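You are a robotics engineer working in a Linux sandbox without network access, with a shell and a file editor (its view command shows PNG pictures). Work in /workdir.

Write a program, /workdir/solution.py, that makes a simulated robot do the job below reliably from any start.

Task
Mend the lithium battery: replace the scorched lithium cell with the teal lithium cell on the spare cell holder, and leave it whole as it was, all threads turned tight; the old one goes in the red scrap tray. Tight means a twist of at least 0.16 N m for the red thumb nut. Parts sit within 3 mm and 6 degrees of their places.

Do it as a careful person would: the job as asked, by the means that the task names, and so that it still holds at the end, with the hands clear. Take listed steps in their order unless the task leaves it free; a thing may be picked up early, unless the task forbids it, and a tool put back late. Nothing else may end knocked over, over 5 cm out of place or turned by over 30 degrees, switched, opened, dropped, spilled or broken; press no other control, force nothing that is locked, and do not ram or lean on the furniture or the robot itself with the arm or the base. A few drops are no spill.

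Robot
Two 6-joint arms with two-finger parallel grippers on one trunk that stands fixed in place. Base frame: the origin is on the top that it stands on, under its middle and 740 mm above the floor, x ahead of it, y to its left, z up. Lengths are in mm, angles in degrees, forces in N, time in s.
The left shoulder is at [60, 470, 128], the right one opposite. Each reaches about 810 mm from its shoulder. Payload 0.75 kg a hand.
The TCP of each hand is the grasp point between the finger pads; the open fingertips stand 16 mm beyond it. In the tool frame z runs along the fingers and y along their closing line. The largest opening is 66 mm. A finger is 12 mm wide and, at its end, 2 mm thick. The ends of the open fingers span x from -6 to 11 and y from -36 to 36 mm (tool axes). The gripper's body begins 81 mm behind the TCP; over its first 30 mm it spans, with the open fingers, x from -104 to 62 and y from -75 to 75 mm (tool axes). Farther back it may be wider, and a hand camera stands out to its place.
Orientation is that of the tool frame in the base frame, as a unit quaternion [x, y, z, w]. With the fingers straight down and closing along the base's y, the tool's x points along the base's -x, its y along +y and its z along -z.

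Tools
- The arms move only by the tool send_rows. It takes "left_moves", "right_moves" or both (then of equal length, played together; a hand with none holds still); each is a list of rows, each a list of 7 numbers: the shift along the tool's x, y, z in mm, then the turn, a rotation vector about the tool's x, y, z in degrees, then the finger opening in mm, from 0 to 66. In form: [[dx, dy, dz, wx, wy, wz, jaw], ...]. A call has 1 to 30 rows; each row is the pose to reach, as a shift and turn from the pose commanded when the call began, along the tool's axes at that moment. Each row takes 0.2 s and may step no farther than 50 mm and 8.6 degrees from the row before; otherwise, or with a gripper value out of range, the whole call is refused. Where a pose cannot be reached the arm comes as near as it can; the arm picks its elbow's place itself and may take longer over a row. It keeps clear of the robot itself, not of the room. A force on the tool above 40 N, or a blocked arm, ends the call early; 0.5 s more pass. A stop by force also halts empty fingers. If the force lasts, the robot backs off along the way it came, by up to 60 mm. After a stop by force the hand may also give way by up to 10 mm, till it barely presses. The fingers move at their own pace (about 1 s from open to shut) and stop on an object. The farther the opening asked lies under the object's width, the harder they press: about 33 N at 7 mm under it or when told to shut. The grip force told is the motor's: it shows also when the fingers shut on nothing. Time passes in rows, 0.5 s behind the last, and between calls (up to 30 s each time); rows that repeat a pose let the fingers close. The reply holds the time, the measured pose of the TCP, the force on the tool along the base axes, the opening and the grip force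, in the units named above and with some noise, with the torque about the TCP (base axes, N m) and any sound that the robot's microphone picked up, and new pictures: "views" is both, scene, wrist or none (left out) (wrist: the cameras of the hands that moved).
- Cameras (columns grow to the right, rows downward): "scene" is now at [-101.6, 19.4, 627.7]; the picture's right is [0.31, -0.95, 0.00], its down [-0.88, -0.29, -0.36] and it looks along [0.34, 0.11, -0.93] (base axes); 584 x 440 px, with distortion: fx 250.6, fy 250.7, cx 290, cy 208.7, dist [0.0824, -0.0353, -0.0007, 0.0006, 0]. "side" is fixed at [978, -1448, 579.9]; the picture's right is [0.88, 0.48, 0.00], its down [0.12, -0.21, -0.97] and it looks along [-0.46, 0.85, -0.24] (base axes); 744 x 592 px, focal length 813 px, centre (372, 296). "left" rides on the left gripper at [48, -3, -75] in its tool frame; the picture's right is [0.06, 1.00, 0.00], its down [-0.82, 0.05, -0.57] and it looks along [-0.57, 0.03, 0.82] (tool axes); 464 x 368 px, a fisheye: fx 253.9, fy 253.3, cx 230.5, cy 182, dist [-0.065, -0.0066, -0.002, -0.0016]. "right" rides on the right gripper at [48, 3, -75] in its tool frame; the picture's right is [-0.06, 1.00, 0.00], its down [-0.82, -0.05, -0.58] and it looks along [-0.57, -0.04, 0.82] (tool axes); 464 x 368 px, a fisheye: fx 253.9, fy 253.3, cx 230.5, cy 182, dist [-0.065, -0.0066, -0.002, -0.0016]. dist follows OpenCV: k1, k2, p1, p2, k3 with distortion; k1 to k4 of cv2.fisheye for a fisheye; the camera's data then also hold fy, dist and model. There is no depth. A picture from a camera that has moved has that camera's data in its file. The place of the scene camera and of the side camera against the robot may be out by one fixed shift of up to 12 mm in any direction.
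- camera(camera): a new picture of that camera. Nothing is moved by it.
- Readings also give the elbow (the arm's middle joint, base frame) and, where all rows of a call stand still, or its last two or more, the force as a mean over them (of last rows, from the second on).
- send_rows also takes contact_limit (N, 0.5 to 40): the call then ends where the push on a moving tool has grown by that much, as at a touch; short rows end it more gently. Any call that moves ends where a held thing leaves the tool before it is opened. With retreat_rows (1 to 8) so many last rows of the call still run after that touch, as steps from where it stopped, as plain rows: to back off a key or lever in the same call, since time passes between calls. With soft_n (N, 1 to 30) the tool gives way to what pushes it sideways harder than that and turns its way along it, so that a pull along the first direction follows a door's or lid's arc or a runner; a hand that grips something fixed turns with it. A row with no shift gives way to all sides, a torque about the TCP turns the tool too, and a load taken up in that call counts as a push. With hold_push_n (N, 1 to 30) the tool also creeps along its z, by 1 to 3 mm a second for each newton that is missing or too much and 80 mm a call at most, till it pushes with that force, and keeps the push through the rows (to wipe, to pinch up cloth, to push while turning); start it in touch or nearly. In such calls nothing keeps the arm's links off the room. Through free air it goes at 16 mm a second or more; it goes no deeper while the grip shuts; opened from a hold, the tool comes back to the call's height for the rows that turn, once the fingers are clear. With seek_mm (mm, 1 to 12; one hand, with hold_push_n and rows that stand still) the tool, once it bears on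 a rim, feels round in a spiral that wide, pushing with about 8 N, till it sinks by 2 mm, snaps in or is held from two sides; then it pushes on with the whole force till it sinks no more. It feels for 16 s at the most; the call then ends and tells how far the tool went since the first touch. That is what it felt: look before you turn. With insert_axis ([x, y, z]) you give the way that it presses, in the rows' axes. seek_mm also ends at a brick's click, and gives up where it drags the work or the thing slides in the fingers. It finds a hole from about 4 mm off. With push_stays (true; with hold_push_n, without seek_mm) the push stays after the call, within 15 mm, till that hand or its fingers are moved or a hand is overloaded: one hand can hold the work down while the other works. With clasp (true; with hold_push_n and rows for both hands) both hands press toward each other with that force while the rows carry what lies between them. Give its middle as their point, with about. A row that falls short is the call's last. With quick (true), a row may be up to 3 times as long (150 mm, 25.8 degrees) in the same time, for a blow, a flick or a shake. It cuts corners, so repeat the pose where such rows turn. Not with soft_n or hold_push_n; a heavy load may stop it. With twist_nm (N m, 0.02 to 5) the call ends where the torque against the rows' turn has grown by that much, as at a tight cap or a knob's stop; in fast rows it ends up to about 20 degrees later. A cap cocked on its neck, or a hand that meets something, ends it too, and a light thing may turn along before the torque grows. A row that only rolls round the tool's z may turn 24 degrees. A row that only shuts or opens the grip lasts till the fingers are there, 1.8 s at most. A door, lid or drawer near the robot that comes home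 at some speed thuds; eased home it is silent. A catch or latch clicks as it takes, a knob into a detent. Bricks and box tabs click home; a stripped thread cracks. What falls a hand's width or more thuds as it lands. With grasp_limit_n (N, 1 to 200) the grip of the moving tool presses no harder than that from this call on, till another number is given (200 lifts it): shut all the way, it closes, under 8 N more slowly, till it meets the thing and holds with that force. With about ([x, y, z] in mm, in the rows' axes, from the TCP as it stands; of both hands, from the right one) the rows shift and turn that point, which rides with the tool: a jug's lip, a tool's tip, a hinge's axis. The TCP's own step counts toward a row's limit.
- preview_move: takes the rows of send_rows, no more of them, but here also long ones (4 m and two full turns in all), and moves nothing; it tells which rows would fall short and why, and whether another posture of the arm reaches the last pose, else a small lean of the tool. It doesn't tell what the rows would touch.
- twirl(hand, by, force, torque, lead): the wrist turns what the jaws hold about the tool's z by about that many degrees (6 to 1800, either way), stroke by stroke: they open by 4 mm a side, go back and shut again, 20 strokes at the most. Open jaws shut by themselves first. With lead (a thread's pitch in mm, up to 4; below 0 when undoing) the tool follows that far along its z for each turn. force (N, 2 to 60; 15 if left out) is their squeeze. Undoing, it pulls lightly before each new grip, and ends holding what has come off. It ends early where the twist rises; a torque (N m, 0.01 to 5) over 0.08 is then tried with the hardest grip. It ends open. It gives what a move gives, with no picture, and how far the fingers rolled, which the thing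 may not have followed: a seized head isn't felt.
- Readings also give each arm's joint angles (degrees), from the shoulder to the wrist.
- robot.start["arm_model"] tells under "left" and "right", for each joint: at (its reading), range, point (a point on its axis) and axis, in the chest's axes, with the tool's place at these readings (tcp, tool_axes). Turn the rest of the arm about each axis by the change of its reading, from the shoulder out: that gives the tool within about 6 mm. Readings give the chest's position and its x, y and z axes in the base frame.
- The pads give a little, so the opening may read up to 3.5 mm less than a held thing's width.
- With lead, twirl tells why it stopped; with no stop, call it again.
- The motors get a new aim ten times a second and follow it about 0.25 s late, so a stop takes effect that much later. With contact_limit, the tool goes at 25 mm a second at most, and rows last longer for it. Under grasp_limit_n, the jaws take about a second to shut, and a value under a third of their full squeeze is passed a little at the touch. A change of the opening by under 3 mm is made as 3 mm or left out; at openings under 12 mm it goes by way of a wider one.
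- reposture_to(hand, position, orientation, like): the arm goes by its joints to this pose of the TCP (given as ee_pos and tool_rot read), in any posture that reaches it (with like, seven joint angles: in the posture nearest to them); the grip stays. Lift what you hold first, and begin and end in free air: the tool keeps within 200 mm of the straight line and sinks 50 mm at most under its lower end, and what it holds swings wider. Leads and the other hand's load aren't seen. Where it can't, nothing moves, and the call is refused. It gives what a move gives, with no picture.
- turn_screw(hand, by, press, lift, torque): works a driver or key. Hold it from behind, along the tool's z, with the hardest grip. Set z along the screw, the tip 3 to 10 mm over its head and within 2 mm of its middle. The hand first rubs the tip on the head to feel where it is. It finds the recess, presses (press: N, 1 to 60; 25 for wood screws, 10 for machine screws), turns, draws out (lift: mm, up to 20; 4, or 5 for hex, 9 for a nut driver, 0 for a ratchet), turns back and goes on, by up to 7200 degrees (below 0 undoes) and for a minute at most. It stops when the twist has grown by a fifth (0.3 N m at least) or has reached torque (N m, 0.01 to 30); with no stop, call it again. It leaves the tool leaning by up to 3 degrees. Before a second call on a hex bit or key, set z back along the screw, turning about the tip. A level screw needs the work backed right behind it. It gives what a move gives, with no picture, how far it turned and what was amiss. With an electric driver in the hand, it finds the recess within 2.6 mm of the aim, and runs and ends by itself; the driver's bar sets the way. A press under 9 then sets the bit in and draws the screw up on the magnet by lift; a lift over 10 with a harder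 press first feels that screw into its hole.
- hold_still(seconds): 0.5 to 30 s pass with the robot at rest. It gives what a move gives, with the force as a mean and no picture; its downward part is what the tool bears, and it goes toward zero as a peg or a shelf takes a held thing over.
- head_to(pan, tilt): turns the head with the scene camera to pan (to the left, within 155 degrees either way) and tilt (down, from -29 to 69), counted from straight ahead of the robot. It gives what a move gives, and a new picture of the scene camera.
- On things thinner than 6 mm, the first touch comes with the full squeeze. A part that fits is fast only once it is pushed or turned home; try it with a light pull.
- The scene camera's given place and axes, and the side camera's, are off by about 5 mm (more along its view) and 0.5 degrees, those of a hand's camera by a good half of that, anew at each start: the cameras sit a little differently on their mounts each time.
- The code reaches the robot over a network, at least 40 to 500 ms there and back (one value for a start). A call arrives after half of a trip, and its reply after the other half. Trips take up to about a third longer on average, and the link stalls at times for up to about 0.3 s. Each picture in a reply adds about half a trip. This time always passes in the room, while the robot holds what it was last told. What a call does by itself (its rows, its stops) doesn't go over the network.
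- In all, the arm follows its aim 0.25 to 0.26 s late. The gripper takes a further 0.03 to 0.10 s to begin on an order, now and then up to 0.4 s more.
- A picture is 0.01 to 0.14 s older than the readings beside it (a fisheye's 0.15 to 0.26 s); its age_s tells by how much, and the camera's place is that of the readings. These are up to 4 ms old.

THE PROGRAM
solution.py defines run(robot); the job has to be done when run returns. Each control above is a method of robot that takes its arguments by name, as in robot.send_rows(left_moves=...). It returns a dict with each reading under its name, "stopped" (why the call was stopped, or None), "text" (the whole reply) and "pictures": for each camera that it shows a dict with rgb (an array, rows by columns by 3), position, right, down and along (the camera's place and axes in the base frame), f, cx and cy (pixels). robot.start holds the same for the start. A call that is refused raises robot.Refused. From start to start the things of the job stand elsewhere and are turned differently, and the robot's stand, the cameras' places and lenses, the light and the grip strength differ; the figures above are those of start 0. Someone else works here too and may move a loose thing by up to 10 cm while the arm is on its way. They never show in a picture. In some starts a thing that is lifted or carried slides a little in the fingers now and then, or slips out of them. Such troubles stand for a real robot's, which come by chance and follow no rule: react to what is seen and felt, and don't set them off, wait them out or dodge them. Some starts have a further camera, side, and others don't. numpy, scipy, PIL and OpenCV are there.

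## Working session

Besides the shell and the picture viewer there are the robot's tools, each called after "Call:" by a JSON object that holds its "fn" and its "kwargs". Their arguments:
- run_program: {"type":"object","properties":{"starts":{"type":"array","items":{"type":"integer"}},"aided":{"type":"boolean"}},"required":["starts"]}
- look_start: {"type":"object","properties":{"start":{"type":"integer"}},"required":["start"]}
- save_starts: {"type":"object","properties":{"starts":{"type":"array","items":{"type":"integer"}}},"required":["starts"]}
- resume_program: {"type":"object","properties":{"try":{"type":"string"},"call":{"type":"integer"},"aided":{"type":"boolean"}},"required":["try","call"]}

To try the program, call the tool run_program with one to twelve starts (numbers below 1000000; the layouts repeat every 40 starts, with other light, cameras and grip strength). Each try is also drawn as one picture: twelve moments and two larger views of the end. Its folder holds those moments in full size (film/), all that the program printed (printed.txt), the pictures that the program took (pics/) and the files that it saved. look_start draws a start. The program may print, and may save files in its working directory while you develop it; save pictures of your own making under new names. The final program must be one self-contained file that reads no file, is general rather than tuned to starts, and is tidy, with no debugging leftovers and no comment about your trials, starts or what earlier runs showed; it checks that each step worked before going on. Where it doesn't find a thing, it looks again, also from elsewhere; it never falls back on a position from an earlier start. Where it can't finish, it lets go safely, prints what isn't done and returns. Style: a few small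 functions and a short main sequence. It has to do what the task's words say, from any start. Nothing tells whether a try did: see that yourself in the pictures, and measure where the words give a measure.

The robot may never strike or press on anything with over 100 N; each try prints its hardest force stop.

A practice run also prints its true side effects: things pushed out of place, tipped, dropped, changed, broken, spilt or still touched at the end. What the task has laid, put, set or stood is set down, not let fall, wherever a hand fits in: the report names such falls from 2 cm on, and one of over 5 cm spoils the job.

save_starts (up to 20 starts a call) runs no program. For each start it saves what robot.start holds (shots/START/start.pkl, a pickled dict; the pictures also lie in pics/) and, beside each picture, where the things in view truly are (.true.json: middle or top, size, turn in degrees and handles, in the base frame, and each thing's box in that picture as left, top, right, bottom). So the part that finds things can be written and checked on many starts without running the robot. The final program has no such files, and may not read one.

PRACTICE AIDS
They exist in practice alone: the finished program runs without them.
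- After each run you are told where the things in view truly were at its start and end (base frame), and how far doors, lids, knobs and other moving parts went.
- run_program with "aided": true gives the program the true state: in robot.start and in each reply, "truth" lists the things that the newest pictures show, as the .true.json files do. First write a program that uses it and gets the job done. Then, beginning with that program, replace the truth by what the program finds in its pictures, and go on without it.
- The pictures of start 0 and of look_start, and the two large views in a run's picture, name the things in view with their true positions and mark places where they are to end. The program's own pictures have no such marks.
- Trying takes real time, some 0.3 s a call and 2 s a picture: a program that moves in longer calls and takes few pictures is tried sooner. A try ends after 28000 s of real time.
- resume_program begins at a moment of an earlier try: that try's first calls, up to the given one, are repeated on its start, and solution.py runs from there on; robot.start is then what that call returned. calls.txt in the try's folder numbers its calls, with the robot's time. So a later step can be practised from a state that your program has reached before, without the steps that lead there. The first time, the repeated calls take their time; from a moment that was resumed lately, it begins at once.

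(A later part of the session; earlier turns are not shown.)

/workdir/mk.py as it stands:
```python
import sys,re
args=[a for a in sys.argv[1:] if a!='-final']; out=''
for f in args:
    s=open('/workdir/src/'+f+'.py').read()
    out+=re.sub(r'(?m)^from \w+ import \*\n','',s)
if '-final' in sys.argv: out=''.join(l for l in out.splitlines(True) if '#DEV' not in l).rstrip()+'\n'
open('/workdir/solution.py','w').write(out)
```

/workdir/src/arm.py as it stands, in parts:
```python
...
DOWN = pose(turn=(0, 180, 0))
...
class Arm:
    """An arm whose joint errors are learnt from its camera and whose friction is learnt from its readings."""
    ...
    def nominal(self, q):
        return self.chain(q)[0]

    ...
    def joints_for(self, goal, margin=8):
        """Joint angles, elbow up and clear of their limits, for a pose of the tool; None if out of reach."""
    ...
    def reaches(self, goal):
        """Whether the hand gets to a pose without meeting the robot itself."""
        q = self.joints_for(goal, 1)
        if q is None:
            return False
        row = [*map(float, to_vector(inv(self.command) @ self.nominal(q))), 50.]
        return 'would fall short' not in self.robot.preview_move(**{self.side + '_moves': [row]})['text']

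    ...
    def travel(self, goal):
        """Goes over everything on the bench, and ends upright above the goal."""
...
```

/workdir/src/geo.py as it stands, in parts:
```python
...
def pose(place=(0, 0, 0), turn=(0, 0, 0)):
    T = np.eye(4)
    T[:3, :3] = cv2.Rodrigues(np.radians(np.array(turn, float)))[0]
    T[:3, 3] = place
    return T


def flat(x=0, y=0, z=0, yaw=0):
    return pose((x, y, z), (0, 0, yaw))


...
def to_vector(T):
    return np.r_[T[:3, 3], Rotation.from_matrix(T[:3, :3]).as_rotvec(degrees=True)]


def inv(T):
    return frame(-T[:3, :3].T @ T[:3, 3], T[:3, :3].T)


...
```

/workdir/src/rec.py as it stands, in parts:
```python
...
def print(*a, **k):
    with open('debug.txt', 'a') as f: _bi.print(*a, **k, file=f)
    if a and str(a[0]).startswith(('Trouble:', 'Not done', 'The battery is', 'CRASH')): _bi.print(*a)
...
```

Call:
{"fn": "run_program", "kwargs": {"starts": [1000,1001,1002,1003,1004,1005,1006,1007,1008,1009,1010,1011]}}

```text
start 1000: the program ran to its end; ended at 1249 s after 503 calls; force stops 0; side effects: none; picture: runs/050_start1000/film.png
truly, at the start (base frame, mm): battery base middle [139.0, 150.0, 52.0], turned 68.0 degrees; teal lithium cell middle [128.0, 121.0, 41.0], turned 68.0 degrees; teal lithium cell middle [136.0, 140.0, 41.0], turned 68.0 degrees; teal lithium cell middle [-43.0, 235.0, 33.0], turned 146.0 degrees; teal lithium cell middle [151.0, 179.0, 41.0], turned 68.0 degrees; grey battery hood middle [139.0, 150.0, 78.0], turned 68.0 degrees; red thumb nut middle [117.0, 95.0, 102.0], turned 68.0 degrees; red thumb nut middle [162.0, 206.0, 102.0], turned 68.0 degrees; scorched lithium cell middle [143.0, 160.0, 41.0], turned 68.0 degrees; red scrap tray top [8.0, -198.0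, 4.0], turned 88.0 degrees; spare cell holder middle [0.0, 270.0, 11.0], turned 90.0 degrees
truly, at the end (base frame, mm): battery base middle [121.0, 158.0, 52.0], turned 69.0 degrees; teal lithium cell middle [110.0, 128.0, 41.0], turned 69.0 degrees; teal lithium cell middle [118.0, 148.0, 41.0], turned 69.0 degrees; teal lithium cell middle [125.0, 168.0, 41.0], turned 45.0 degrees; teal lithium cell middle [132.0, 187.0, 41.0], turned 69.0 degrees; grey battery hood middle [122.0, 157.0, 78.0], turned 69.0 degrees; red thumb nut middle [100.0, 102.0, 102.0], turned 165.0 degrees; red thumb nut middle [142.0, 214.0, 102.0], turned 49.0 degrees; scorched lithium cell middle [-3.0, -201.0, 13.0], turned 118.0 degrees; red scrap tray top [8.0, -198.0, 4.0], turned 88.0 degrees; spare cell holder middle [0.0, 270.0, 11.0], turned 90.0 degrees; red scrap tray middle [8.0, -198.0, 14.0], turned 88.0 degrees
The battery is mended.

start 1001: the program ran to its end; ended at 1153 s after 463 calls; force stops 0; side effects: none; picture: runs/050_start1001/film.png
truly, at the start (base frame, mm): battery base middle [266.0, -79.0, 52.0], turned -112.0 degrees; teal lithium cell middle [278.0, -49.0, 41.0], turned -112.0 degrees; teal lithium cell middle [270.0, -69.0, 41.0], turned -112.0 degrees; teal lithium cell middle [233.0, -273.0, 33.0], turned 140.0 degrees; teal lithium cell middle [255.0, -108.0, 41.0], turned -112.0 degrees; grey battery hood middle [266.0, -79.0, 78.0], turned -112.0 degrees; red thumb nut middle [288.0, -23.0, 102.0], turned -112.0 degrees; red thumb nut middle [244.0, -135.0, 102.0], turned -112.0 degrees; scorched lithium cell middle [262.0, -89.0, 41.0], turned -112.0 degrees; red scrap tray top [241.0, 162.0, 4.0], turned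 -81.0 degrees; battery leaflet middle [459.0, -59.0, 133.0], turned -88.0 degrees; spare cell holder middle [293.0, -240.0, 11.0], turned -96.0 degrees; red scrap tray middle [241.0, 162.0, 14.0], turned -81.0 degrees; yellow polishing cloth middle [423.0, 310.0, 18.0], its own corners [[497.0, 290.0, 1.0], [512.0, 374.0, 7.0], [339.0, 287.0, 1.0], [414.0, 184.0, 1.0]], 29% lying open
truly, at the end (base frame, mm): battery base middle [259.0, -78.0, 52.0], turned -115.0 degrees; teal lithium cell middle [272.0, -50.0, 41.0], turned -115.0 degrees; teal lithium cell middle [263.0, -69.0, 41.0], turned -115.0 degrees; teal lithium cell middle [254.0, -88.0, 41.0], turned 123.0 degrees; teal lithium cell middle [245.0, -107.0, 41.0], turned -115.0 degrees; orange cell spacer middle [259.0, -78.0, 70.0], turned -115.0 degrees; blue contact board middle [259.0, -78.0, 82.0], turned -115.0 degrees; grey battery hood middle [259.0, -78.0, 78.0], turned -115.0 degrees; red thumb nut middle [284.0, -24.0, 102.0], turned -174.0 degrees; red thumb nut middle [233.0, -133.0, 102.0], turned -124.0 degrees; scorched lithium cell middle [220.0, 163.0, 13.0], turned 173.0 degrees; red scrap tray top [241.0, 162.0, 4.0], turned -81.0 degrees; spare cell holder middle [293.0, -240.0, 11.0], turned -96.0 degrees; yellow polishing cloth middle [423.0, 310.0, 18.0], its own corners [[497.0, 290.0, 1.0], [512.0, 374.0, 7.0], [339.0, 287.0, 1.0], [414.0, 184.0, 1.0]], 29% lying open; red scrap tray middle [241.0, 162.0, 14.0], turned -81.0 degrees
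Trouble: the spacer is not where it was
The battery is mended.

start 1002: the program ran to its end; ended at 1147 s after 461 calls; force stops 0; side effects: none; picture: runs/050_start1002/film.png
truly, at the start (base frame, mm): battery base middle [164.0, 17.0, 52.0], turned -137.0 degrees; teal lithium cell middle [187.0, 38.0, 41.0], turned -137.0 degrees; teal lithium cell middle [172.0, 24.0, 41.0], turned -137.0 degrees; teal lithium cell middle [230.0, -263.0, 37.0], turned -94.0 degrees; teal lithium cell middle [141.0, -5.0, 41.0], turned -137.0 degrees; grey battery hood middle [164.0, 17.0, 78.0], turned -137.0 degrees; red thumb nut middle [208.0, 58.0, 102.0], turned -137.0 degrees; red thumb nut middle [120.0, -24.0, 102.0], turned -137.0 degrees; scorched lithium cell middle [156.0, 10.0, 41.0], turned -137.0 degrees; red scrap tray top [194.0, 197.0, 4.0], turned -93.0 degrees; battery leaflet middle [393.0, -133.0, 133.0], turned -93.0 degrees; yellow polishing cloth middle [373.0, 310.0, 18.0], its own corners [[447.0, 290.0, 1.0], [462.0, 374.0, 7.0], [289.0, 288.0, 1.0], [364.0, 185.0, 1.0]], 29% lying open; spare cell holder middle [230.0, -263.0, 11.0], turned -94.0 degrees; red scrap tray middle [194.0, 197.0, 14.0], turned -93.0 degrees
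truly, at the end (base frame, mm): battery base middle [166.0, 14.0, 52.0], turned -133.0 degrees; teal lithium cell middle [187.0, 37.0, 41.0], turned -133.0 degrees; teal lithium cell middle [173.0, 22.0, 41.0], turned -133.0 degrees; teal lithium cell middle [159.0, 6.0, 41.0], turned 131.0 degrees; teal lithium cell middle [144.0, -9.0, 41.0], turned -133.0 degrees; grey battery hood middle [166.0, 14.0, 78.0], turned -133.0 degrees; red thumb nut middle [207.0, 58.0, 102.0], turned 165.0 degrees; red thumb nut middle [125.0, -30.0, 102.0], turned -44.0 degrees; scorched lithium cell middle [193.0, 206.0, 13.0], turned -64.0 degrees; red scrap tray top [194.0, 197.0, 4.0], turned -93.0 degrees; spare cell holder middle [229.0, -264.0, 11.0], turned -94.0 degrees; yellow polishing cloth middle [373.0, 310.0, 18.0], its own corners [[447.0, 290.0, 1.0], [462.0, 374.0, 7.0], [289.0, 288.0, 1.0], [364.0, 185.0, 1.0]], 29% lying open; red scrap tray middle [194.0, 197.0, 14.0], turned -93.0 degrees; battery leaflet middle [393.0, -133.0, 133.0], turned -93.0 degrees
The battery is mended.

start 1003: the program ran to its end; ended at 1287 s after 495 calls; force stops 0; side effects: none; picture: runs/050_start1003/film.png
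truly, at the start (base frame, mm): battery base middle [188.0, -25.0, 52.0], turned -49.0 degrees; teal lithium cell middle [168.0, -1.0, 41.0], turned -49.0 degrees; teal lithium cell middle [181.0, -17.0, 41.0], turned -49.0 degrees; teal lithium cell middle [242.0, -268.0, 33.0], turned -115.0 degrees; teal lithium cell middle [209.0, -48.0, 41.0], turned -49.0 degrees; grey battery hood middle [188.0, -25.0, 78.0], turned -49.0 degrees; red thumb nut middle [149.0, 20.0, 102.0], turned -49.0 degrees; red thumb nut middle [228.0, -70.0, 102.0], turned -49.0 degrees; scorched lithium cell middle [195.0, -33.0, 41.0], turned -49.0 degrees; red scrap tray top [261.0, 230.0, 4.0], turned -80.0 degrees; battery leaflet middle [433.0, -78.0, 133.0], turned -97.0 degrees; spare cell holder middle [267.0, -192.0, 11.0], turned -97.0 degrees; red scrap tray middle [261.0, 230.0, 14.0], turned -80.0 degrees; yellow polishing cloth middle [423.0, 360.0, 18.0], its own corners [[497.0, 340.0, 1.0], [512.0, 424.0, 7.0], [339.0, 337.0, 1.0], [414.0, 234.0, 1.0]], 29% lying open
truly, at the end (base frame, mm): battery base middle [181.0, -26.0, 52.0], turned -56.0 degrees; teal lithium cell middle [164.0, 0.0, 41.0], turned -56.0 degrees; teal lithium cell middle [175.0, -18.0, 41.0], turned -56.0 degrees; teal lithium cell middle [187.0, -35.0, 41.0], turned -82.0 degrees; teal lithium cell middle [199.0, -53.0, 41.0], turned -56.0 degrees; grey battery hood middle [182.0, -26.0, 78.0], turned -56.0 degrees; red thumb nut middle [148.0, 23.0, 102.0], turned -152.0 degrees; red thumb nut middle [215.0, -76.0, 102.0], turned -60.0 degrees; scorched lithium cell middle [260.0, 233.0, 13.0], turned -6.0 degrees; red scrap tray top [261.0, 230.0, 4.0], turned -80.0 degrees; red scrap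 tray middle [261.0, 230.0, 14.0], turned -80.0 degrees; spare cell holder middle [267.0, -192.0, 11.0], turned -97.0 degrees; yellow polishing cloth middle [423.0, 360.0, 18.0], its own corners [[497.0, 340.0, 1.0], [512.0, 424.0, 7.0], [339.0, 337.0, 1.0], [414.0, 234.0, 1.0]], 29% lying open; battery leaflet middle [433.0, -78.0, 133.0], turned -97.0 degrees
The battery is mended.

start 1004: the program ran to its end; ended at 1355 s after 557 calls; force stops 0; side effects: none; picture: runs/050_start1004/film.png
truly, at the start (base frame, mm): battery base middle [236.0, -120.0, 52.0], turned -124.0 degrees; teal lithium cell middle [253.0, -93.0, 41.0], turned -124.0 degrees; teal lithium cell middle [242.0, -111.0, 41.0], turned -124.0 degrees; teal lithium cell middle [188.0, -240.0, 33.0], turned -177.0 degrees; teal lithium cell middle [218.0, -146.0, 41.0], turned -124.0 degrees; grey battery hood middle [236.0, -120.0, 78.0], turned -124.0 degrees; red thumb nut middle [269.0, -70.0, 102.0], turned -124.0 degrees; red thumb nut middle [202.0, -169.0, 102.0], turned -124.0 degrees; scorched lithium cell middle [230.0, -128.0, 41.0], turned -124.0 degrees; red scrap tray top [196.0, 200.0, 4.0], turned -86.0 degrees; spare cell holder middle [228.0, -309.0, 11.0], turned -97.0 degrees; yellow polishing cloth middle [373.0, 310.0, 18.0], its own corners [[447.0, 290.0, 1.0], [462.0, 374.0, 7.0], [289.0, 287.0, 1.0], [364.0, 184.0, 1.0]], 29% lying open; battery leaflet middle [463.0, -55.0, 133.0], turned -89.0 degrees; red scrap tray middle [196.0, 200.0, 14.0], turned -86.0 degrees
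truly, at the end (base frame, mm): battery base middle [238.0, -125.0, 52.0], turned -125.0 degrees; teal lithium cell middle [256.0, -99.0, 41.0], turned -125.0 degrees; teal lithium cell middle [244.0, -116.0, 41.0], turned -127.0 degrees; teal lithium cell middle [232.0, -134.0, 41.0], turned -177.0 degrees; teal lithium cell middle [220.0, -150.0, 41.0], turned -124.0 degrees; blue contact board middle [238.0, -124.0, 82.0], turned -125.0 degrees; grey battery hood middle [238.0, -124.0, 78.0], turned -125.0 degrees; red thumb nut middle [272.0, -76.0, 102.0], turned 51.0 degrees; red thumb nut middle [203.0, -174.0, 102.0], turned 176.0 degrees; scorched lithium cell middle [225.0, 220.0, 13.0], turned 19.0 degrees; red scrap tray top [196.0, 200.0, 4.0], turned -85.0 degrees; spare cell holder middle [228.0, -309.0, 11.0], turned -97.0 degrees; yellow polishing cloth middle [373.0, 310.0, 18.0], its own corners [[447.0, 290.0, 1.0], [462.0, 374.0, 7.0], [289.0, 287.0, 1.0], [364.0, 184.0, 1.0]], 29% lying open; red scrap tray middle [196.0, 200.0, 14.0], turned -85.0 degrees
The battery is mended.

start 1005: the program ran to its end; ended at 1099 s after 502 calls; force stops 0; side effects: none; picture: runs/050_start1005/film.png
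truly, at the start (base frame, mm): battery base middle [270.0, 138.0, 52.0], turned -74.0 degrees; teal lithium cell middle [262.0, 168.0, 41.0], turned -74.0 degrees; teal lithium cell middle [267.0, 148.0, 41.0], turned -74.0 degrees; teal lithium cell middle [337.0, -74.0, 33.0], turned -15.0 degrees; teal lithium cell middle [279.0, 108.0, 41.0], turned -74.0 degrees; grey battery hood middle [270.0, 138.0, 78.0], turned -74.0 degrees; red thumb nut middle [254.0, 196.0, 102.0], turned -74.0 degrees; red thumb nut middle [286.0, 80.0, 102.0], turned -74.0 degrees; scorched lithium cell middle [273.0, 128.0, 41.0], turned -74.0 degrees; red scrap tray top [249.0, 348.0, 4.0], turned -78.0 degrees; yellow polishing cloth middle [423.0, 460.0, 18.0], its own corners [[497.0, 440.0, 1.0], [512.0, 524.0, 7.0], [339.0, 437.0, 1.0], [414.0, 334.0, 1.0]], 29% lying open; red scrap tray middle [249.0, 348.0, 14.0], turned -78.0 degrees; spare cell holder middle [280.0, -140.0, 11.0], turned -106.0 degrees
truly, at the end (base frame, mm): battery base middle [264.0, 144.0, 52.0], turned -75.0 degrees; teal lithium cell middle [256.0, 174.0, 41.0], turned -75.0 degrees; teal lithium cell middle [261.0, 154.0, 41.0], turned -75.0 degrees; teal lithium cell middle [266.0, 134.0, 41.0], turned -121.0 degrees; teal lithium cell middle [272.0, 113.0, 41.0], turned -75.0 degrees; grey battery hood middle [264.0, 144.0, 78.0], turned -75.0 degrees; red thumb nut middle [248.0, 202.0, 102.0], turned 38.0 degrees; red thumb nut middle [279.0, 86.0, 102.0], turned 116.0 degrees; scorched lithium cell middle [256.0, 356.0, 13.0], turned 132.0 degrees; red scrap tray top [249.0, 348.0, 4.0], turned -78.0 degrees; red scrap tray middle [249.0, 348.0, 14.0], turned -78.0 degrees; yellow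 polishing cloth middle [423.0, 460.0, 18.0], its own corners [[497.0, 440.0, 1.0], [512.0, 524.0, 7.0], [339.0, 437.0, 1.0], [414.0, 334.0, 1.0]], 29% lying open; spare cell holder middle [280.0, -140.0, 11.0], turned -106.0 degrees
Trouble: the nut is not where it was
The battery is mended.

start 1006: the program ran to its end; ended at 1158 s after 458 calls; force stops 0; side effects: none; picture: runs/050_start1006/film.png
truly, at the start (base frame, mm): battery base middle [201.0, 75.0, 52.0], turned -65.0 degrees; teal lithium cell middle [188.0, 104.0, 41.0], turned -65.0 degrees; teal lithium cell middle [197.0, 85.0, 41.0], turned -65.0 degrees; teal lithium cell middle [218.0, -169.0, 33.0], turned 142.0 degrees; teal lithium cell middle [215.0, 47.0, 41.0], turned -65.0 degrees; grey battery hood middle [201.0, 75.0, 78.0], turned -65.0 degrees; red thumb nut middle [176.0, 129.0, 102.0], turned -65.0 degrees; red thumb nut middle [227.0, 21.0, 102.0], turned -65.0 degrees; scorched lithium cell middle [206.0, 66.0, 41.0], turned -65.0 degrees; red scrap tray top [210.0, 366.0, 4.0], turned -94.0 degrees; red scrap tray middle [210.0, 366.0, 14.0], turned -94.0 degrees; yellow polishing cloth middle [373.0, 460.0, 18.0], its own corners [[447.0, 440.0, 1.0], [462.0, 524.0, 7.0], [289.0, 437.0, 1.0], [364.0, 334.0, 1.0]], 29% lying open; battery leaflet middle [411.0, 28.0, 133.0], turned -87.0 degrees
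truly, at the end (base frame, mm): battery base middle [201.0, 80.0, 52.0], turned -70.0 degrees; teal lithium cell middle [190.0, 110.0, 41.0], turned -70.0 degrees; teal lithium cell middle [198.0, 90.0, 41.0], turned -70.0 degrees; teal lithium cell middle [205.0, 71.0, 41.0], turned 173.0 degrees; teal lithium cell middle [212.0, 51.0, 41.0], turned -69.0 degrees; grey battery hood middle [201.0, 81.0, 78.0], turned -69.0 degrees; red thumb nut middle [180.0, 136.0, 102.0], turned -55.0 degrees; red thumb nut middle [222.0, 24.0, 102.0], turned -115.0 degrees; scorched lithium cell middle [212.0, 373.0, 13.0], turned 12.0 degrees; red scrap tray top [210.0, 366.0, 4.0], turned -94.0 degrees; red scrap tray middle [210.0, 366.0, 14.0], turned -94.0 degrees; yellow polishing cloth middle [373.0, 460.0, 18.0], its own corners [[447.0, 440.0, 1.0], [462.0, 524.0, 7.0], [289.0, 437.0, 1.0], [364.0, 334.0, 1.0]], 29% lying open; spare cell holder middle [225.0, -77.0, 11.0], turned -93.0 degrees
The battery is mended.

start 1007: the program ran to its end; ended at 1283 s after 496 calls; force stops 0; side effects: none; picture: runs/050_start1007/film.png
truly, at the start (base frame, mm): battery base middle [184.0, 52.0, 52.0], turned -125.0 degrees; teal lithium cell middle [202.0, 78.0, 41.0], turned -125.0 degrees; teal lithium cell middle [190.0, 61.0, 41.0], turned -125.0 degrees; teal lithium cell middle [252.0, -259.0, 37.0], turned -100.0 degrees; teal lithium cell middle [166.0, 27.0, 41.0], turned -125.0 degrees; grey battery hood middle [184.0, 52.0, 78.0], turned -125.0 degrees; red thumb nut middle [218.0, 102.0, 102.0], turned -125.0 degrees; red thumb nut middle [150.0, 3.0, 102.0], turned -125.0 degrees; scorched lithium cell middle [178.0, 44.0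, 41.0], turned -125.0 degrees; red scrap tray top [240.0, 270.0, 4.0], turned -90.0 degrees; yellow polishing cloth middle [423.0, 360.0, 18.0], its own corners [[497.0, 340.0, 1.0], [512.0, 424.0, 7.0], [339.0, 337.0, 1.0], [414.0, 234.0, 1.0]], 29% lying open; spare cell holder middle [252.0, -259.0, 11.0], turned -100.0 degrees; red scrap tray middle [240.0, 270.0, 14.0], turned -90.0 degrees; battery leaflet middle [432.0, 8.0, 133.0], turned -85.0 degrees
truly, at the end (base frame, mm): battery base middle [180.0, 64.0, 52.0], turned -123.0 degrees; teal lithium cell middle [197.0, 90.0, 41.0], turned -123.0 degrees; teal lithium cell middle [186.0, 72.0, 41.0], turned -123.0 degrees; teal lithium cell middle [175.0, 55.0, 41.0], turned -96.0 degrees; teal lithium cell middle [163.0, 37.0, 41.0], turned -123.0 degrees; grey battery hood middle [180.0, 63.0, 78.0], turned -123.0 degrees; red thumb nut middle [213.0, 114.0, 102.0], turned -140.0 degrees; red thumb nut middle [148.0, 13.0, 102.0], turned -178.0 degrees; scorched lithium cell middle [249.0, 269.0, 13.0], turned 153.0 degrees; red scrap tray top [240.0, 270.0, 4.0], turned -90.0 degrees; red scrap tray middle [240.0, 270.0, 14.0], turned -90.0 degrees; spare cell holder middle [252.0, -260.0, 11.0], turned -100.0 degrees; yellow polishing cloth middle [423.0, 360.0, 18.0], its own corners [[497.0, 340.0, 1.0], [512.0, 424.0, 7.0], [339.0, 337.0, 1.0], [414.0, 234.0, 1.0]], 29% lying open
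The battery is mended.

start 1008: the program ran to its end; ended at 1129 s after 489 calls; force stops 0; side effects: none; picture: runs/050_start1008/film.png
truly, at the start (base frame, mm): battery base middle [229.0, 29.0, 52.0], turned -49.0 degrees; teal lithium cell middle [209.0, 52.0, 41.0], turned -49.0 degrees; teal lithium cell middle [223.0, 37.0, 41.0], turned -49.0 degrees; teal lithium cell middle [162.0, -230.0, 33.0], turned -143.0 degrees; teal lithium cell middle [250.0, 5.0, 41.0], turned -49.0 degrees; grey battery hood middle [229.0, 29.0, 78.0], turned -49.0 degrees; red thumb nut middle [190.0, 74.0, 102.0], turned -49.0 degrees; red thumb nut middle [269.0, -16.0, 102.0], turned -49.0 degrees; scorched lithium cell middle [236.0, 21.0, 41.0], turned -49.0 degrees; red scrap tray top [195.0, 208.0, 4.0], turned -92.0 degrees; battery leaflet middle [453.0, -51.0, 133.0], turned -89.0 degrees; yellow polishing cloth middle [373.0, 310.0, 18.0], its own corners [[447.0, 290.0, 1.0], [462.0, 374.0, 7.0], [289.0, 287.0, 1.0], [364.0, 184.0, 1.0]], 29% lying open; spare cell holder middle [225.0, -256.0, 11.0], turned -115.0 degrees; red scrap tray middle [195.0, 208.0, 14.0], turned -92.0 degrees
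truly, at the end (base frame, mm): battery base middle [220.0, 29.0, 52.0], turned -58.0 degrees; teal lithium cell middle [203.0, 56.0, 41.0], turned -58.0 degrees; teal lithium cell middle [214.0, 38.0, 41.0], turned -59.0 degrees; teal lithium cell middle [225.0, 20.0, 41.0], turned -84.0 degrees; teal lithium cell middle [236.0, 2.0, 41.0], turned -58.0 degrees; grey battery hood middle [220.0, 29.0, 78.0], turned -58.0 degrees; red thumb nut middle [188.0, 80.0, 102.0], turned 15.0 degrees; red thumb nut middle [251.0, -22.0, 102.0], turned -120.0 degrees; scorched lithium cell middle [198.0, 214.0, 13.0], turned 117.0 degrees; red scrap tray top [195.0, 208.0, 4.0], turned -92.0 degrees; spare cell holder middle [225.0, -256.0, 11.0], turned -115.0 degrees; yellow polishing cloth middle [373.0, 310.0, 18.0], its own corners [[447.0, 290.0, 1.0], [462.0, 374.0, 7.0], [289.0, 287.0, 1.0], [364.0, 184.0, 1.0]], 29% lying open; red scrap tray middle [195.0, 208.0, 14.0], turned -92.0 degrees
Trouble: the nut is not where it was
The battery is mended.

start 1009: the program ran to its end; ended at 1187 s after 545 calls; force stops 0; side effects: none; picture: runs/050_start1009/film.png
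truly, at the start (base frame, mm): battery base middle [257.0, 90.0, 52.0], turned -43.0 degrees; teal lithium cell middle [234.0, 111.0, 41.0], turned -43.0 degrees; teal lithium cell middle [250.0, 97.0, 41.0], turned -43.0 degrees; teal lithium cell middle [211.0, -175.0, 33.0], turned 108.0 degrees; teal lithium cell middle [280.0, 68.0, 41.0], turned -43.0 degrees; grey battery hood middle [257.0, 89.0, 78.0], turned -43.0 degrees; red thumb nut middle [214.0, 130.0, 102.0], turned -43.0 degrees; red thumb nut middle [301.0, 49.0, 102.0], turned -43.0 degrees; scorched lithium cell middle [265.0, 82.0, 41.0], turned -43.0 degrees; red scrap tray top [271.0, 272.0, 4.0], turned -88.0 degrees; yellow polishing cloth middle [423.0, 410.0, 18.0], its own corners [[497.0, 390.0, 1.0], [512.0, 474.0, 7.0], [339.0, 387.0, 1.0], [414.0, 284.0, 1.0]], 29% lying open; red scrap tray middle [271.0, 272.0, 14.0], turned -88.0 degrees; battery leaflet middle [473.0, 42.0, 133.0], turned -94.0 degrees; spare cell holder middle [264.0, -125.0, 11.0], turned -92.0 degrees
truly, at the end (base frame, mm): battery base middle [257.0, 102.0, 52.0], turned -51.0 degrees; teal lithium cell middle [237.0, 126.0, 41.0], turned -51.0 degrees; teal lithium cell middle [250.0, 110.0, 41.0], turned -51.0 degrees; teal lithium cell middle [263.0, 93.0, 41.0], turned 78.0 degrees; teal lithium cell middle [276.0, 77.0, 41.0], turned -51.0 degrees; grey battery hood middle [256.0, 101.0, 78.0], turned -51.0 degrees; red thumb nut middle [219.0, 148.0, 102.0], turned -83.0 degrees; red thumb nut middle [294.0, 55.0, 102.0], turned -44.0 degrees; scorched lithium cell middle [269.0, 266.0, 13.0], turned -11.0 degrees; red scrap tray top [271.0, 272.0, 4.0], turned -88.0 degrees; red scrap tray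 middle [271.0, 272.0, 14.0], turned -88.0 degrees; yellow polishing cloth middle [423.0, 410.0, 18.0], its own corners [[497.0, 390.0, 1.0], [512.0, 474.0, 7.0], [339.0, 387.0, 1.0], [414.0, 284.0, 1.0]], 29% lying open; spare cell holder middle [264.0, -125.0, 11.0], turned -92.0 degrees
Trouble: the left hand does not get to [261.  92.  94.]
The battery is mended.

start 1010: the program ran to its end; ended at 706 s after 285 calls; force stops 0; side effects: none; picture: runs/050_start1010/film.png
truly, at the start (base frame, mm): battery base middle [240.0, -50.0, 52.0], turned -57.0 degrees; teal lithium cell middle [223.0, -24.0, 41.0], turned -57.0 degrees; teal lithium cell middle [235.0, -42.0, 41.0], turned -57.0 degrees; teal lithium cell middle [223.0, -314.0, 9.0], turned 178.0 degrees; teal lithium cell middle [258.0, -77.0, 41.0], turned -57.0 degrees; grey battery hood middle [240.0, -50.0, 78.0], turned -57.0 degrees; red thumb nut middle [207.0, 0.0, 102.0], turned -57.0 degrees; red thumb nut middle [273.0, -101.0, 102.0], turned -57.0 degrees; scorched lithium cell middle [246.0, -59.0, 41.0], turned -57.0 degrees; red scrap tray top [191.0, 199.0, 4.0], turned -109.0 degrees; battery leaflet middle [445.0, -133.0, 133.0], turned -93.0 degrees; spare cell holder middle [220.0, -241.0, 11.0], turned -91.0 degrees; red scrap tray middle [191.0, 199.0, 14.0], turned -109.0 degrees; yellow polishing cloth middle [373.0, 310.0, 18.0], its own corners [[447.0, 290.0, 1.0], [462.0, 374.0, 7.0], [289.0, 288.0, 1.0], [364.0, 185.0, 1.0]], 29% lying open
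truly, at the end (base frame, mm): battery base middle [240.0, -51.0, 52.0], turned -57.0 degrees; teal lithium cell middle [223.0, -24.0, 41.0], turned -57.0 degrees; teal lithium cell middle [234.0, -42.0, 41.0], turned -57.0 degrees; teal lithium cell middle [172.0, -345.0, 9.0], turned -160.0 degrees; teal lithium cell middle [257.0, -77.0, 41.0], turned -57.0 degrees; orange cell spacer middle [155.0, -135.0, 7.0], turned -60.0 degrees; blue contact board middle [-36.0, -203.0, 9.0], turned -80.0 degrees; grey battery hood middle [47.0, -192.0, 18.0], turned -100.0 degrees; red thumb nut middle [80.0, 194.0, 7.0], turned 177.0 degrees; red thumb nut middle [130.0, -207.0, 7.0], turned -130.0 degrees; scorched lithium cell middle [197.0, 203.0, 13.0], turned 117.0 degrees; red scrap tray top [191.0, 199.0, 4.0], turned -109.0 degrees; spare cell holder middle [220.0, -241.0, 11.0], turned -91.0 degrees; yellow polishing cloth middle [373.0, 310.0, 18.0], its own corners [[447.0, 290.0, 1.0], [462.0, 374.0, 7.0], [289.0, 288.0, 1.0], [364.0, 185.0, 1.0]], 29% lying open; red scrap tray middle [191.0, 199.0, 14.0], turned -109.0 degrees; battery leaflet middle [445.0, -133.0, 133.0], turned -93.0 degrees
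Trouble: the spare cell is not where it was
Trouble: the right hand does not get to [ 181. -347.   32.]
Trouble: the right hand does not get to [ 181. -347.   32.]
Trouble: the right hand does not get to [ 181. -347.   32.]
Trouble: the right hand does not get to [ 181. -347.   32.]
Not done: fit the spare cell, fit the spacer, fit the board, fit the hood, fasten the nut, fasten the nut

start 1011: the program ran to its end; ended at 1092 s after 466 calls; force stops 0; side effects: none; picture: runs/050_start1011/film.png
truly, at the start (base frame, mm): battery base middle [177.0, 66.0, 52.0], turned -143.0 degrees; teal lithium cell middle [203.0, 84.0, 41.0], turned -143.0 degrees; teal lithium cell middle [186.0, 72.0, 41.0], turned -143.0 degrees; teal lithium cell middle [207.0, -78.0, 33.0], turned 175.0 degrees; teal lithium cell middle [152.0, 47.0, 41.0], turned -143.0 degrees; grey battery hood middle [177.0, 66.0, 78.0], turned -143.0 degrees; red thumb nut middle [225.0, 102.0, 102.0], turned -143.0 degrees; red thumb nut middle [129.0, 30.0, 102.0], turned -143.0 degrees; scorched lithium cell middle [169.0, 59.0, 41.0], turned -143.0 degrees; red scrap tray top [274.0, 335.0, 4.0], turned -104.0 degrees; yellow polishing cloth middle [423.0, 460.0, 18.0], its own corners [[497.0, 440.0, 1.0], [512.0, 524.0, 7.0], [339.0, 437.0, 1.0], [414.0, 334.0, 1.0]], 29% lying open; red scrap tray middle [274.0, 335.0, 14.0], turned -104.0 degrees; spare cell holder middle [259.0, -151.0, 11.0], turned -86.0 degrees
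truly, at the end (base frame, mm): battery base middle [177.0, 76.0, 52.0], turned -143.0 degrees; teal lithium cell middle [202.0, 95.0, 41.0], turned -143.0 degrees; teal lithium cell middle [185.0, 83.0, 41.0], turned -143.0 degrees; teal lithium cell middle [169.0, 70.0, 41.0], turned 103.0 degrees; teal lithium cell middle [151.0, 58.0, 41.0], turned -143.0 degrees; grey battery hood middle [178.0, 76.0, 78.0], turned -143.0 degrees; red thumb nut middle [225.0, 112.0, 102.0], turned 139.0 degrees; red thumb nut middle [129.0, 41.0, 102.0], turned 141.0 degrees; scorched lithium cell middle [276.0, 344.0, 13.0], turned 151.0 degrees; red scrap tray top [274.0, 335.0, 4.0], turned -104.0 degrees; red scrap tray middle [274.0, 335.0, 14.0], turned -104.0 degrees; yellow polishing cloth middle [423.0, 460.0, 18.0], its own corners [[497.0, 440.0, 1.0], [512.0, 524.0, 7.0], [339.0, 437.0, 1.0], [414.0, 334.0, 1.0]], 29% lying open; spare cell holder middle [259.0, -151.0, 11.0], turned -86.0 degrees
The battery is mended.
```

View /workdir/runs/050_start1010/film.png

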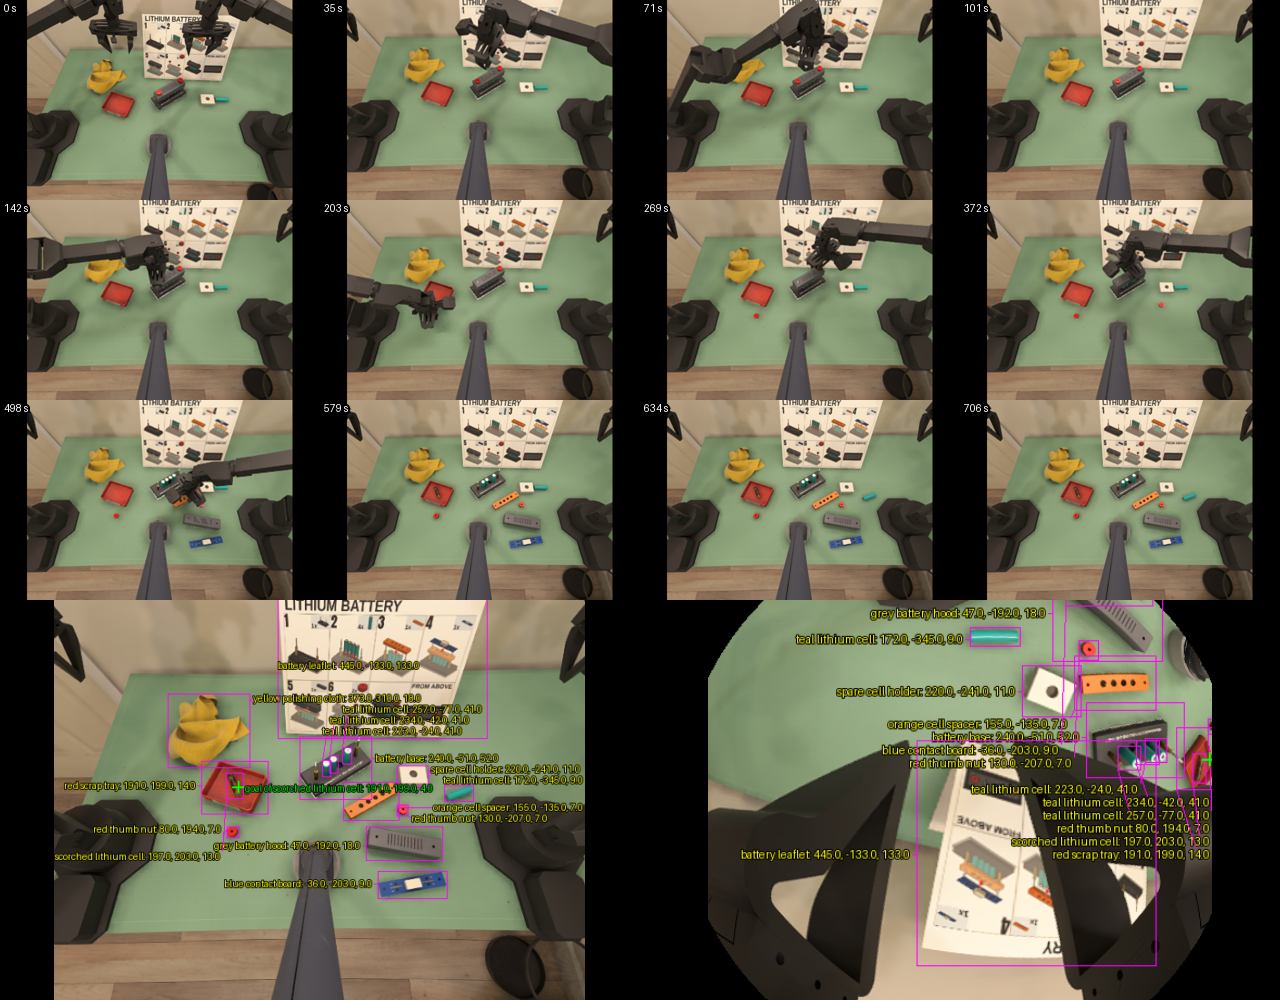

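```bash
cd /workdir; ls runs/050_start1010 runs/050_start1010/pics | head -30; tail -75 runs/050_start1010/calls.txt | cut -c1-260
```

```text
runs/050_start1010:
calls.txt
film
film.png
pics
printed.txt
solution.py

runs/050_start1010/pics:
000_left.json
000_left.png
000_right.json
000_right.png
000_scene.json
000_scene.png
000_side.json
000_side.png
004_scene.json
004_scene.png
005_right.json
005_right.png
009_right.json
009_right.png
012_right.json
012_right.png
015_right.json
015_right.png
018_right.json
018_right.png
021_right.json
211 569.1 s send_rows
212 573.3 s send_rows
213 574.2 s send_rows
214 577.5 s send_rows
215 578.7 s head_to
216 583.4 s send_rows
217 584.4 s send_rows
218 584.8 s preview_move
219 586.9 s send_rows
220 587.9 s send_rows
221 589.2 s send_rows
222 591.5 s send_rows
223 593.2 s send_rows
224 597.8 s send_rows
225 599.0 s head_to
226 602.0 s send_rows
227 602.9 s send_rows
228 605.7 s send_rows
229 606.9 s head_to
230 612.0 s send_rows
231 613.7 s send_rows
232 614.6 s send_rows
233 615.0 s preview_move
234 615.3 s preview_move
235 615.5 s preview_move
236 617.6 s send_rows
237 618.5 s send_rows
238 620.2 s send_rows
239 621.5 s send_rows
240 623.9 s send_rows
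241 625.8 s send_rows
242 630.6 s send_rows
243 632.3 s send_rows
244 633.5 s head_to
245 638.5 s send_rows
246 640.2 s send_rows
247 641.2 s send_rows
248 641.6 s preview_move
249 641.8 s preview_move
250 642.0 s preview_move
251 644.2 s send_rows
252 645.1 s send_rows
253 646.8 s send_rows
254 648.1 s send_rows
255 650.5 s send_rows
256 652.4 s send_rows
257 657.2 s send_rows
258 658.5 s send_rows
259 659.7 s head_to
260 664.7 s send_rows
261 665.6 s send_rows
262 666.1 s preview_move
263 666.3 s preview_move
264 666.6 s preview_move
265 668.7 s send_rows
266 669.6 s send_rows
267 671.4 s send_rows
268 672.5 s send_rows
269 674.8 s send_rows
270 676.8 s send_rows
271 681.5 s send_rows
272 682.9 s send_rows
273 684.1 s head_to
274 689.1 s send_rows
275 690.8 s send_rows
276 691.7 s send_rows
277 692.2 s preview_move
278 692.4 s preview_move
279 692.6 s preview_move
280 694.8 s send_rows
281 695.7 s send_rows
282 697.4 s send_rows
283 699.5 s send_rows
284 704.3 s send_rows
285 705.6 s send_rows
```

```bash
cd /workdir; cp solution.py old/final_v1.py; cat src/exp17.py; cat mkres.py; cat src/rec.py | head -90
```

```text
def steps(job):
    def probe(nut):
        arm = job.nearest(job.place(nut))
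        job.approach(arm, nut, nut.grasps())
        T = job.regrip(arm, nut, job.place(nut), 1, 2.5)
        arm.grip(0); arm.rows([[0, 0, PRESS, 0, 0, 0]] * 2)
        for i in range(10):
            arm.roll(3, 0)
            tw = [arm.twist()]
            for _ in range(3): arm.rest(.5); tw.append(arm.twist())
            REC.true = REC.last['truth']
            print('probe q %.1f twist %.3f' % (arm.q[5], np.mean(tw)), REC.nut(T))
            if np.mean(tw) > .42: break
        arm.rows([[0, 0, -PRESS, 0, 0, 0]] * 2)
        job.let_go(arm, nut, None)
        job.check_seat(arm, nut)
    return [('x', None)] * 14 + [('probe', probe, nut) for nut in job.nuts[::-1]] + [('again', job.fasten, job.nuts[0])]
import sys,base64,zlib,os
from lg import *
if len(sys.argv)>1:
    n,s,index=map(int,sys.argv[1:4])
    log,notes=load(n,s)
    d=[d for d in (pickle.loads(x[2]) for x in notes if x[0]=='state') if d['index']==index][0]
    open('src/saved.py','w').write('import pickle as _p, base64 as _b, zlib as _z\nSAVED=_p.loads(_z.decompress(_b.b64decode(%r)))\n'%base64.b64encode(zlib.compress(pickle.dumps(d),9)).decode())
    print('resume',os.path.basename(rundir(n,s)),'call',d['call'])
else: open('src/saved.py','w').write('SAVED=None\n')
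os.system('python3 mk.py geo vis parts scene arm job saved %s rec; python3 -m py_compile solution.py; wc -c solution.py'%os.environ.get('X',''))


import pickle as _pickle, traceback as _tb, base64 as _b64
np.set_printoptions(precision=1, suppress=True, linewidth=200)
class Recorder:
    def __init__(s, robot):
        s.r, s.start, s.Refused, s.log, s.notes = robot, robot.start, robot.Refused, [], []
        s.log.append(('start', {}, s.lean(robot.start))); s.tag = ''; s.last = robot.start; s.true = robot.start.get('truth', []); s.base = SAVED['call'] if SAVED else 0
    def lean(s, rep):
        rep = dict(rep)
        rep['pictures'] = {k: {a: (cv2.imencode('.png', b)[1] if a == 'rgb' else b) for a, b in p.items()} for k, p in rep.get('pictures', {}).items()}
        return rep
    def brief(s, name, near=None):
        L = [t for t in s.true if name.replace('spare cell', 'teal').replace('scorched cell', 'scorched') in t['name'] and 'centre' in t]
        if not L: return ''
        t = min(L, key=lambda t: 0 if near is None else norm(np.array(t['centre'][:2]) - near[:2, 3]))
        return '%s %s y%s t%s' % (t['centre'][:2], t['foot_top_z'][0], t.get('yaw'), t.get('tilt'))
    def off(s, part, T):
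        key = {'spare cell': 'teal', 'scorched cell': 'scorched', 'board': 'board', 'spacer': 'spacer', 'hood': 'hood', 'nut': 'nut', 'cell': 'teal'}[part.name]
        L = [t for t in s.true if key in t['name'] and 'centre' in t]
        if not L: return ''
        c = apply(T, [0, 0, corners(part.shape)[:, 2].max() / 2])
        t = min(L, key=lambda t: norm(np.array(t['centre'][:3]) - c))
        return 'true %s t%s/%.0f' % ((np.array(t['centre'][:3]) - c).round().astype(int), t.get('tilt'), np.degrees(np.arccos(min(1, T[2, 2]))))
    def z(s, arm):
        L = [t for t in s.last.get('truth', []) if 'centre' in t and 'foot_top_z' in t and arm.held.name.split()[-1] in t['name']]
        if not L: return ''
        t = min(L, key=lambda t: norm(np.array(t['centre']) - apply(arm.T @ arm.hold, arm.held.shape[0, 1:4])))
        return 'true %d t%s' % (t['foot_top_z'][0], t.get('tilt'))
    def nut(s, T):
        N = [t for t in s.true if 'nut' in t['name']]; B = [t for t in s.true if 'base' in t['name']]
        if not N or not B: return ''
        n = min(N, key=lambda t: norm(np.array(t['centre'][:2]) - T[:2, 3])); b = B[0]
        return 'z%d rel %d tilt %d base %s %d' % (n['foot_top_z'][0], (b['yaw'] - n['yaw'] + 180) % 360 - 180, n['tilt'], b['centre'][:2], b['yaw'])
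    def __getattr__(s, name):
        def call(**k):
            rep = getattr(s.r, name)(**k)
            s.log.append((name, k, s.lean(rep))); s.last = rep if 'time' in rep else s.last
            if rep.get('pictures') and 'truth' in rep: s.true = rep['truth']
            for l in rep['text'].split('\n'):
                if 'sound' in l or 'heard' in l or 'microphone' in l: print('   SOUND', l)
            return rep
        return call
def _freeze(x, parts):
    if isinstance(x, Part):
        if x not in parts: parts.append(x)
        return ('#part', parts.index(x))
    if isinstance(x, list): return [_freeze(y, parts) for y in x]
    return x
def _thaw(x, parts):
    if isinstance(x, tuple) and len(x) == 2 and isinstance(x[0], str) and x[0] == '#part': return parts[x[1]]
    if isinstance(x, list): return [_thaw(y, parts) for y in x]
    return x
def state(job, index, name):
    parts = []
    d = dict(call=REC.base + len(REC.log) - 1, index=index, job={k: _freeze(v, parts) for k, v in job.__dict__.items() if k not in ('robot', 'arms', 'scene', 'bench')},
             arms=[{k: _freeze(v, parts) for k, v in a.__dict__.items() if k not in ('robot', 'reply')} for a in job.arms])
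    d['parts'] = [p.__dict__ for p in parts]
    if hasattr(job, 'bench'): d['space'] = np.clip(job.bench.space, -120, 120).astype(np.int8)
    REC.notes.append(('state', len(REC.log) - 1, _pickle.dumps(d)))
    print('== %d %s call %d t=%.0f' % (index, name, d['call'], REC.last['time']))
def restore(robot, job):
    if not SAVED: return job, 0
    parts = [Part.__new__(Part) for _ in SAVED['parts']]
    for p, d in zip(parts, SAVED['parts']): p.__dict__.update(d)
    fresh = job.layers
    job.__dict__.update({k: _thaw(v, parts) for k, v in SAVED['job'].items()})
    job.hood = job.layers[2]
    for p, f in zip(job.layers, fresh): p.gates, p.grip, p.opening = f.gates, f.grip, f.opening
    for a, d in zip(job.arms, SAVED['arms']): a.__dict__.update({k: _thaw(v, parts) for k, v in d.items()})
    if 'space' in SAVED: job.bench = Bench.__new__(Bench); job.bench.space = SAVED['space'].astype(np.float32)
    return job, SAVED['index']
import builtins as _bi
def print(*a, **k):
    with open('debug.txt', 'a') as f: _bi.print(*a, **k, file=f)
    if a and str(a[0]).startswith(('Trouble:', 'Not done', 'The battery is', 'CRASH')): _bi.print(*a)
_run = run
def run(robot):
    global REC
    REC = Recorder(robot)
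    try:
        _run(REC)
    except BaseException:
        print('CRASH', _tb.format_exc()[-700:])
    finally:
        _pickle.dump((REC.log, REC.notes), open('log.pkl', 'wb'))
```

```bash
cd /workdir; cat > src/exp18.py <<'EOF'


def run(robot):
    arm = Arm(robot, 'right')
    print('limits', arm.limits.tolist())
    arm.travel(arm.home)
    seen = set()
    for b in (50, 90):
      for r in (110, 140, 170):
        for lean in (0, 15, 30, 45, -15, -30, -45):
            line = ''
            for yaw in range(-150, 181, 30):
                goal = flat(*(arm.shoulder + r * np.array([np.cos(np.radians(b)), np.sin(np.radians(b))])), 14, b + yaw) @ DOWN @ pose(turn=(0, lean, 0))
                q = arm.joints_for(goal, 1)
                if q is None:
                    line += '.'
                    continue
                row = [*map(float, to_vector(inv(arm.command) @ arm.nominal(q))), 36.]
                text = robot.preview_move(right_moves=[row])['text']
                ok = 'would fall short' not in text
                line += 'O' if ok else 'x'
                if not ok and len(seen) < 12 and (r, lean) not in seen:
                    seen.add((r, lean)); print('   ', b, r, lean, yaw, q.round(), text[:330].replace('\n', ' | '))
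            print(b, r, '%4d' % lean, line)
EOF
python3 mk.py -final geo vis parts scene arm job exp18
```

```text
(no output)
```

Call:
{"fn": "run_program", "kwargs": {"starts": [50]}}

```text
start 50: the program ran to its end; ended at 47 s after 433 calls; force stops 0; side effects: none; picture: runs/051_start50/film.png
truly, at the start (base frame, mm): battery base middle [240.0, -50.0, 52.0], turned -57.0 degrees; teal lithium cell middle [223.0, -24.0, 41.0], turned -57.0 degrees; teal lithium cell middle [235.0, -42.0, 41.0], turned -57.0 degrees; teal lithium cell middle [222.0, -314.0, 9.0], turned 178.0 degrees; teal lithium cell middle [258.0, -77.0, 41.0], turned -57.0 degrees; grey battery hood middle [240.0, -50.0, 78.0], turned -57.0 degrees; red thumb nut middle [207.0, 0.0, 102.0], turned -57.0 degrees; red thumb nut middle [273.0, -101.0, 102.0], turned -57.0 degrees; scorched lithium cell middle [246.0, -59.0, 41.0], turned -57.0 degrees; red scrap tray top [191.0, 199.0, 4.0], turned -109.0 degrees; battery leaflet middle [445.0, -133.0, 133.0], turned -93.0 degrees; spare cell holder middle [220.0, -242.0, 11.0], turned -91.0 degrees; red scrap tray middle [191.0, 199.0, 14.0], turned -109.0 degrees; yellow polishing cloth middle [373.0, 310.0, 18.0], its own corners [[447.0, 290.0, 1.0], [462.0, 374.0, 7.0], [289.0, 287.0, 1.0], [364.0, 184.0, 1.0]], 29% lying open
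truly, at the end (base frame, mm): battery base middle [240.0, -50.0, 52.0], turned -57.0 degrees; teal lithium cell middle [223.0, -24.0, 41.0], turned -57.0 degrees; teal lithium cell middle [235.0, -42.0, 41.0], turned -57.0 degrees; teal lithium cell middle [222.0, -314.0, 9.0], turned 178.0 degrees; teal lithium cell middle [258.0, -77.0, 41.0], turned -57.0 degrees; grey battery hood middle [240.0, -50.0, 78.0], turned -57.0 degrees; red thumb nut middle [207.0, 0.0, 102.0], turned -57.0 degrees; red thumb nut middle [273.0, -101.0, 102.0], turned -57.0 degrees; scorched lithium cell middle [246.0, -59.0, 41.0], turned -57.0 degrees; red scrap tray top [191.0, 199.0, 4.0], turned -109.0 degrees; red scrap tray middle [191.0, 199.0, 14.0], turned -109.0 degrees; yellow polishing cloth middle [373.0, 310.0, 18.0], its own corners [[447.0, 290.0, 1.0], [462.0, 374.0, 7.0], [289.0, 287.0, 1.0], [364.0, 184.0, 1.0]], 29% lying open; battery leaflet middle [445.0, -133.0, 133.0], turned -93.0 degrees; spare cell holder middle [220.0, -242.0, 11.0], turned -91.0 degrees
 5.0, 0.0] degrees about the base axes)
50 110  -30 xxxxx.xxxxx.
    50 110 -45 -150 [ 67.   7. 144. -10.  73. 173.] right hand would fall short: row 1 (row 1: the arm would meet the robot's body; short by 88.0 mm and 33.0 degrees; no clear posture reaches the last pose from here; it does with the tool turned by [-15.0, 3.0, 0.0] degrees about the base axes)
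50 110  -45 xxxxx.xxxxx.
    50 140 0 -150 [ 50. -25. 160.   0.  45. 150.] right hand would fall short: row 1 (row 1: the arm would meet the robot's body; short by 72.0 mm and 26.0 degrees; no clear posture reaches the last pose from here; it does with the tool turned by [-12.0, -9.0, 0.0] degrees about the base axes)
50 140    0 xxxxxOxxxxx.
    50 140 15 -150 [ 35. -35. 167.  17.  39. 122.] right hand would fall short: row 1 (row 1: the arm would meet the robot's body; short by 75.0 mm and 28.0 degrees; no clear posture reaches the last pose from here; it does with the tool turned by [-30.0, 5.0, 0.0] degrees about the base axes)
50 140   15 xxxxxOOxxxx.
    50 140 30 -150 [  7. -38. 173.  44.  44.  75.] right hand would fall short: row 1 (row 1: the arm would meet the robot's body; short by 79.0 mm and 29.0 degrees; no clear posture reaches the last pose from here)
50 140   30 xxxxOOOxxxx.
    50 140 45 -120 [-10.  -6. 164.  45.  59.  22.] right hand would fall short: row 1 (row 1: the arm would meet the robot's body; short by 83.0 mm and 25.0 degrees; no clear posture reaches the last pose from here)
50 140   45 .xxxxOOxxx..
    50 140 -15 -150 [ 58. -13. 152.  -7.  55. 162.] right hand would fall short: row 1 (row 1: the arm would meet the robot's body; short by 67.0 mm and 25.0 degrees; another posture of the arm reaches the last pose)
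50 140  -15 xxxxxxxxxxx.
50 140  -30 Oxxxx.xxxxx.
50 140  -45 xxxx...xxxx.
50 170    0 OxxxOOOxxxO.
50 170   15 xxxxOOOOxxx.
50 170   30 xxxOOOOOxxx.
50 170   45 .xxOOOOOOx..
50 170  -15 OOxxxxxxxxx.
50 170  -30 OOxxx.xxxOO.
50 170  -45 OOOx...xxOO.
90 110    0 xxxxxxxxxxx.
90 110   15 xxxxxxxxxxx.
90 110   30 xxxxxxxxxxx.
90 110   45 xxxxxxxxxx..
90 110  -15 xxxxxxxxxxx.
90 110  -30 xxxxx.xxxxx.
90 110  -45 xxxx..xxxxx.
90 140    0 xxxxxxxxxxx.
90 140   15 xxxxxOxxxxx.
90 140   30 xxxxOOOxxxx.
90 140   45 .xxxxOxxxx..
90 140  -15 xxxxxxxxxxx.
90 140  -30 xxxxx.xxxxx.
90 140  -45 xxxx...xxxx.
90 170    0 OxxxOOOxxxx.
90 170   15 xxxOOOOOxxx.
90 170   30 xxxOOOOOxxx.
90 170   45 .xxOOOOOxx..
90 170  -15 OxxxxxxxOxx.
90 170  -30 OOxxx.xxxxx.
90 170  -45 OOxx...xxxx.
```

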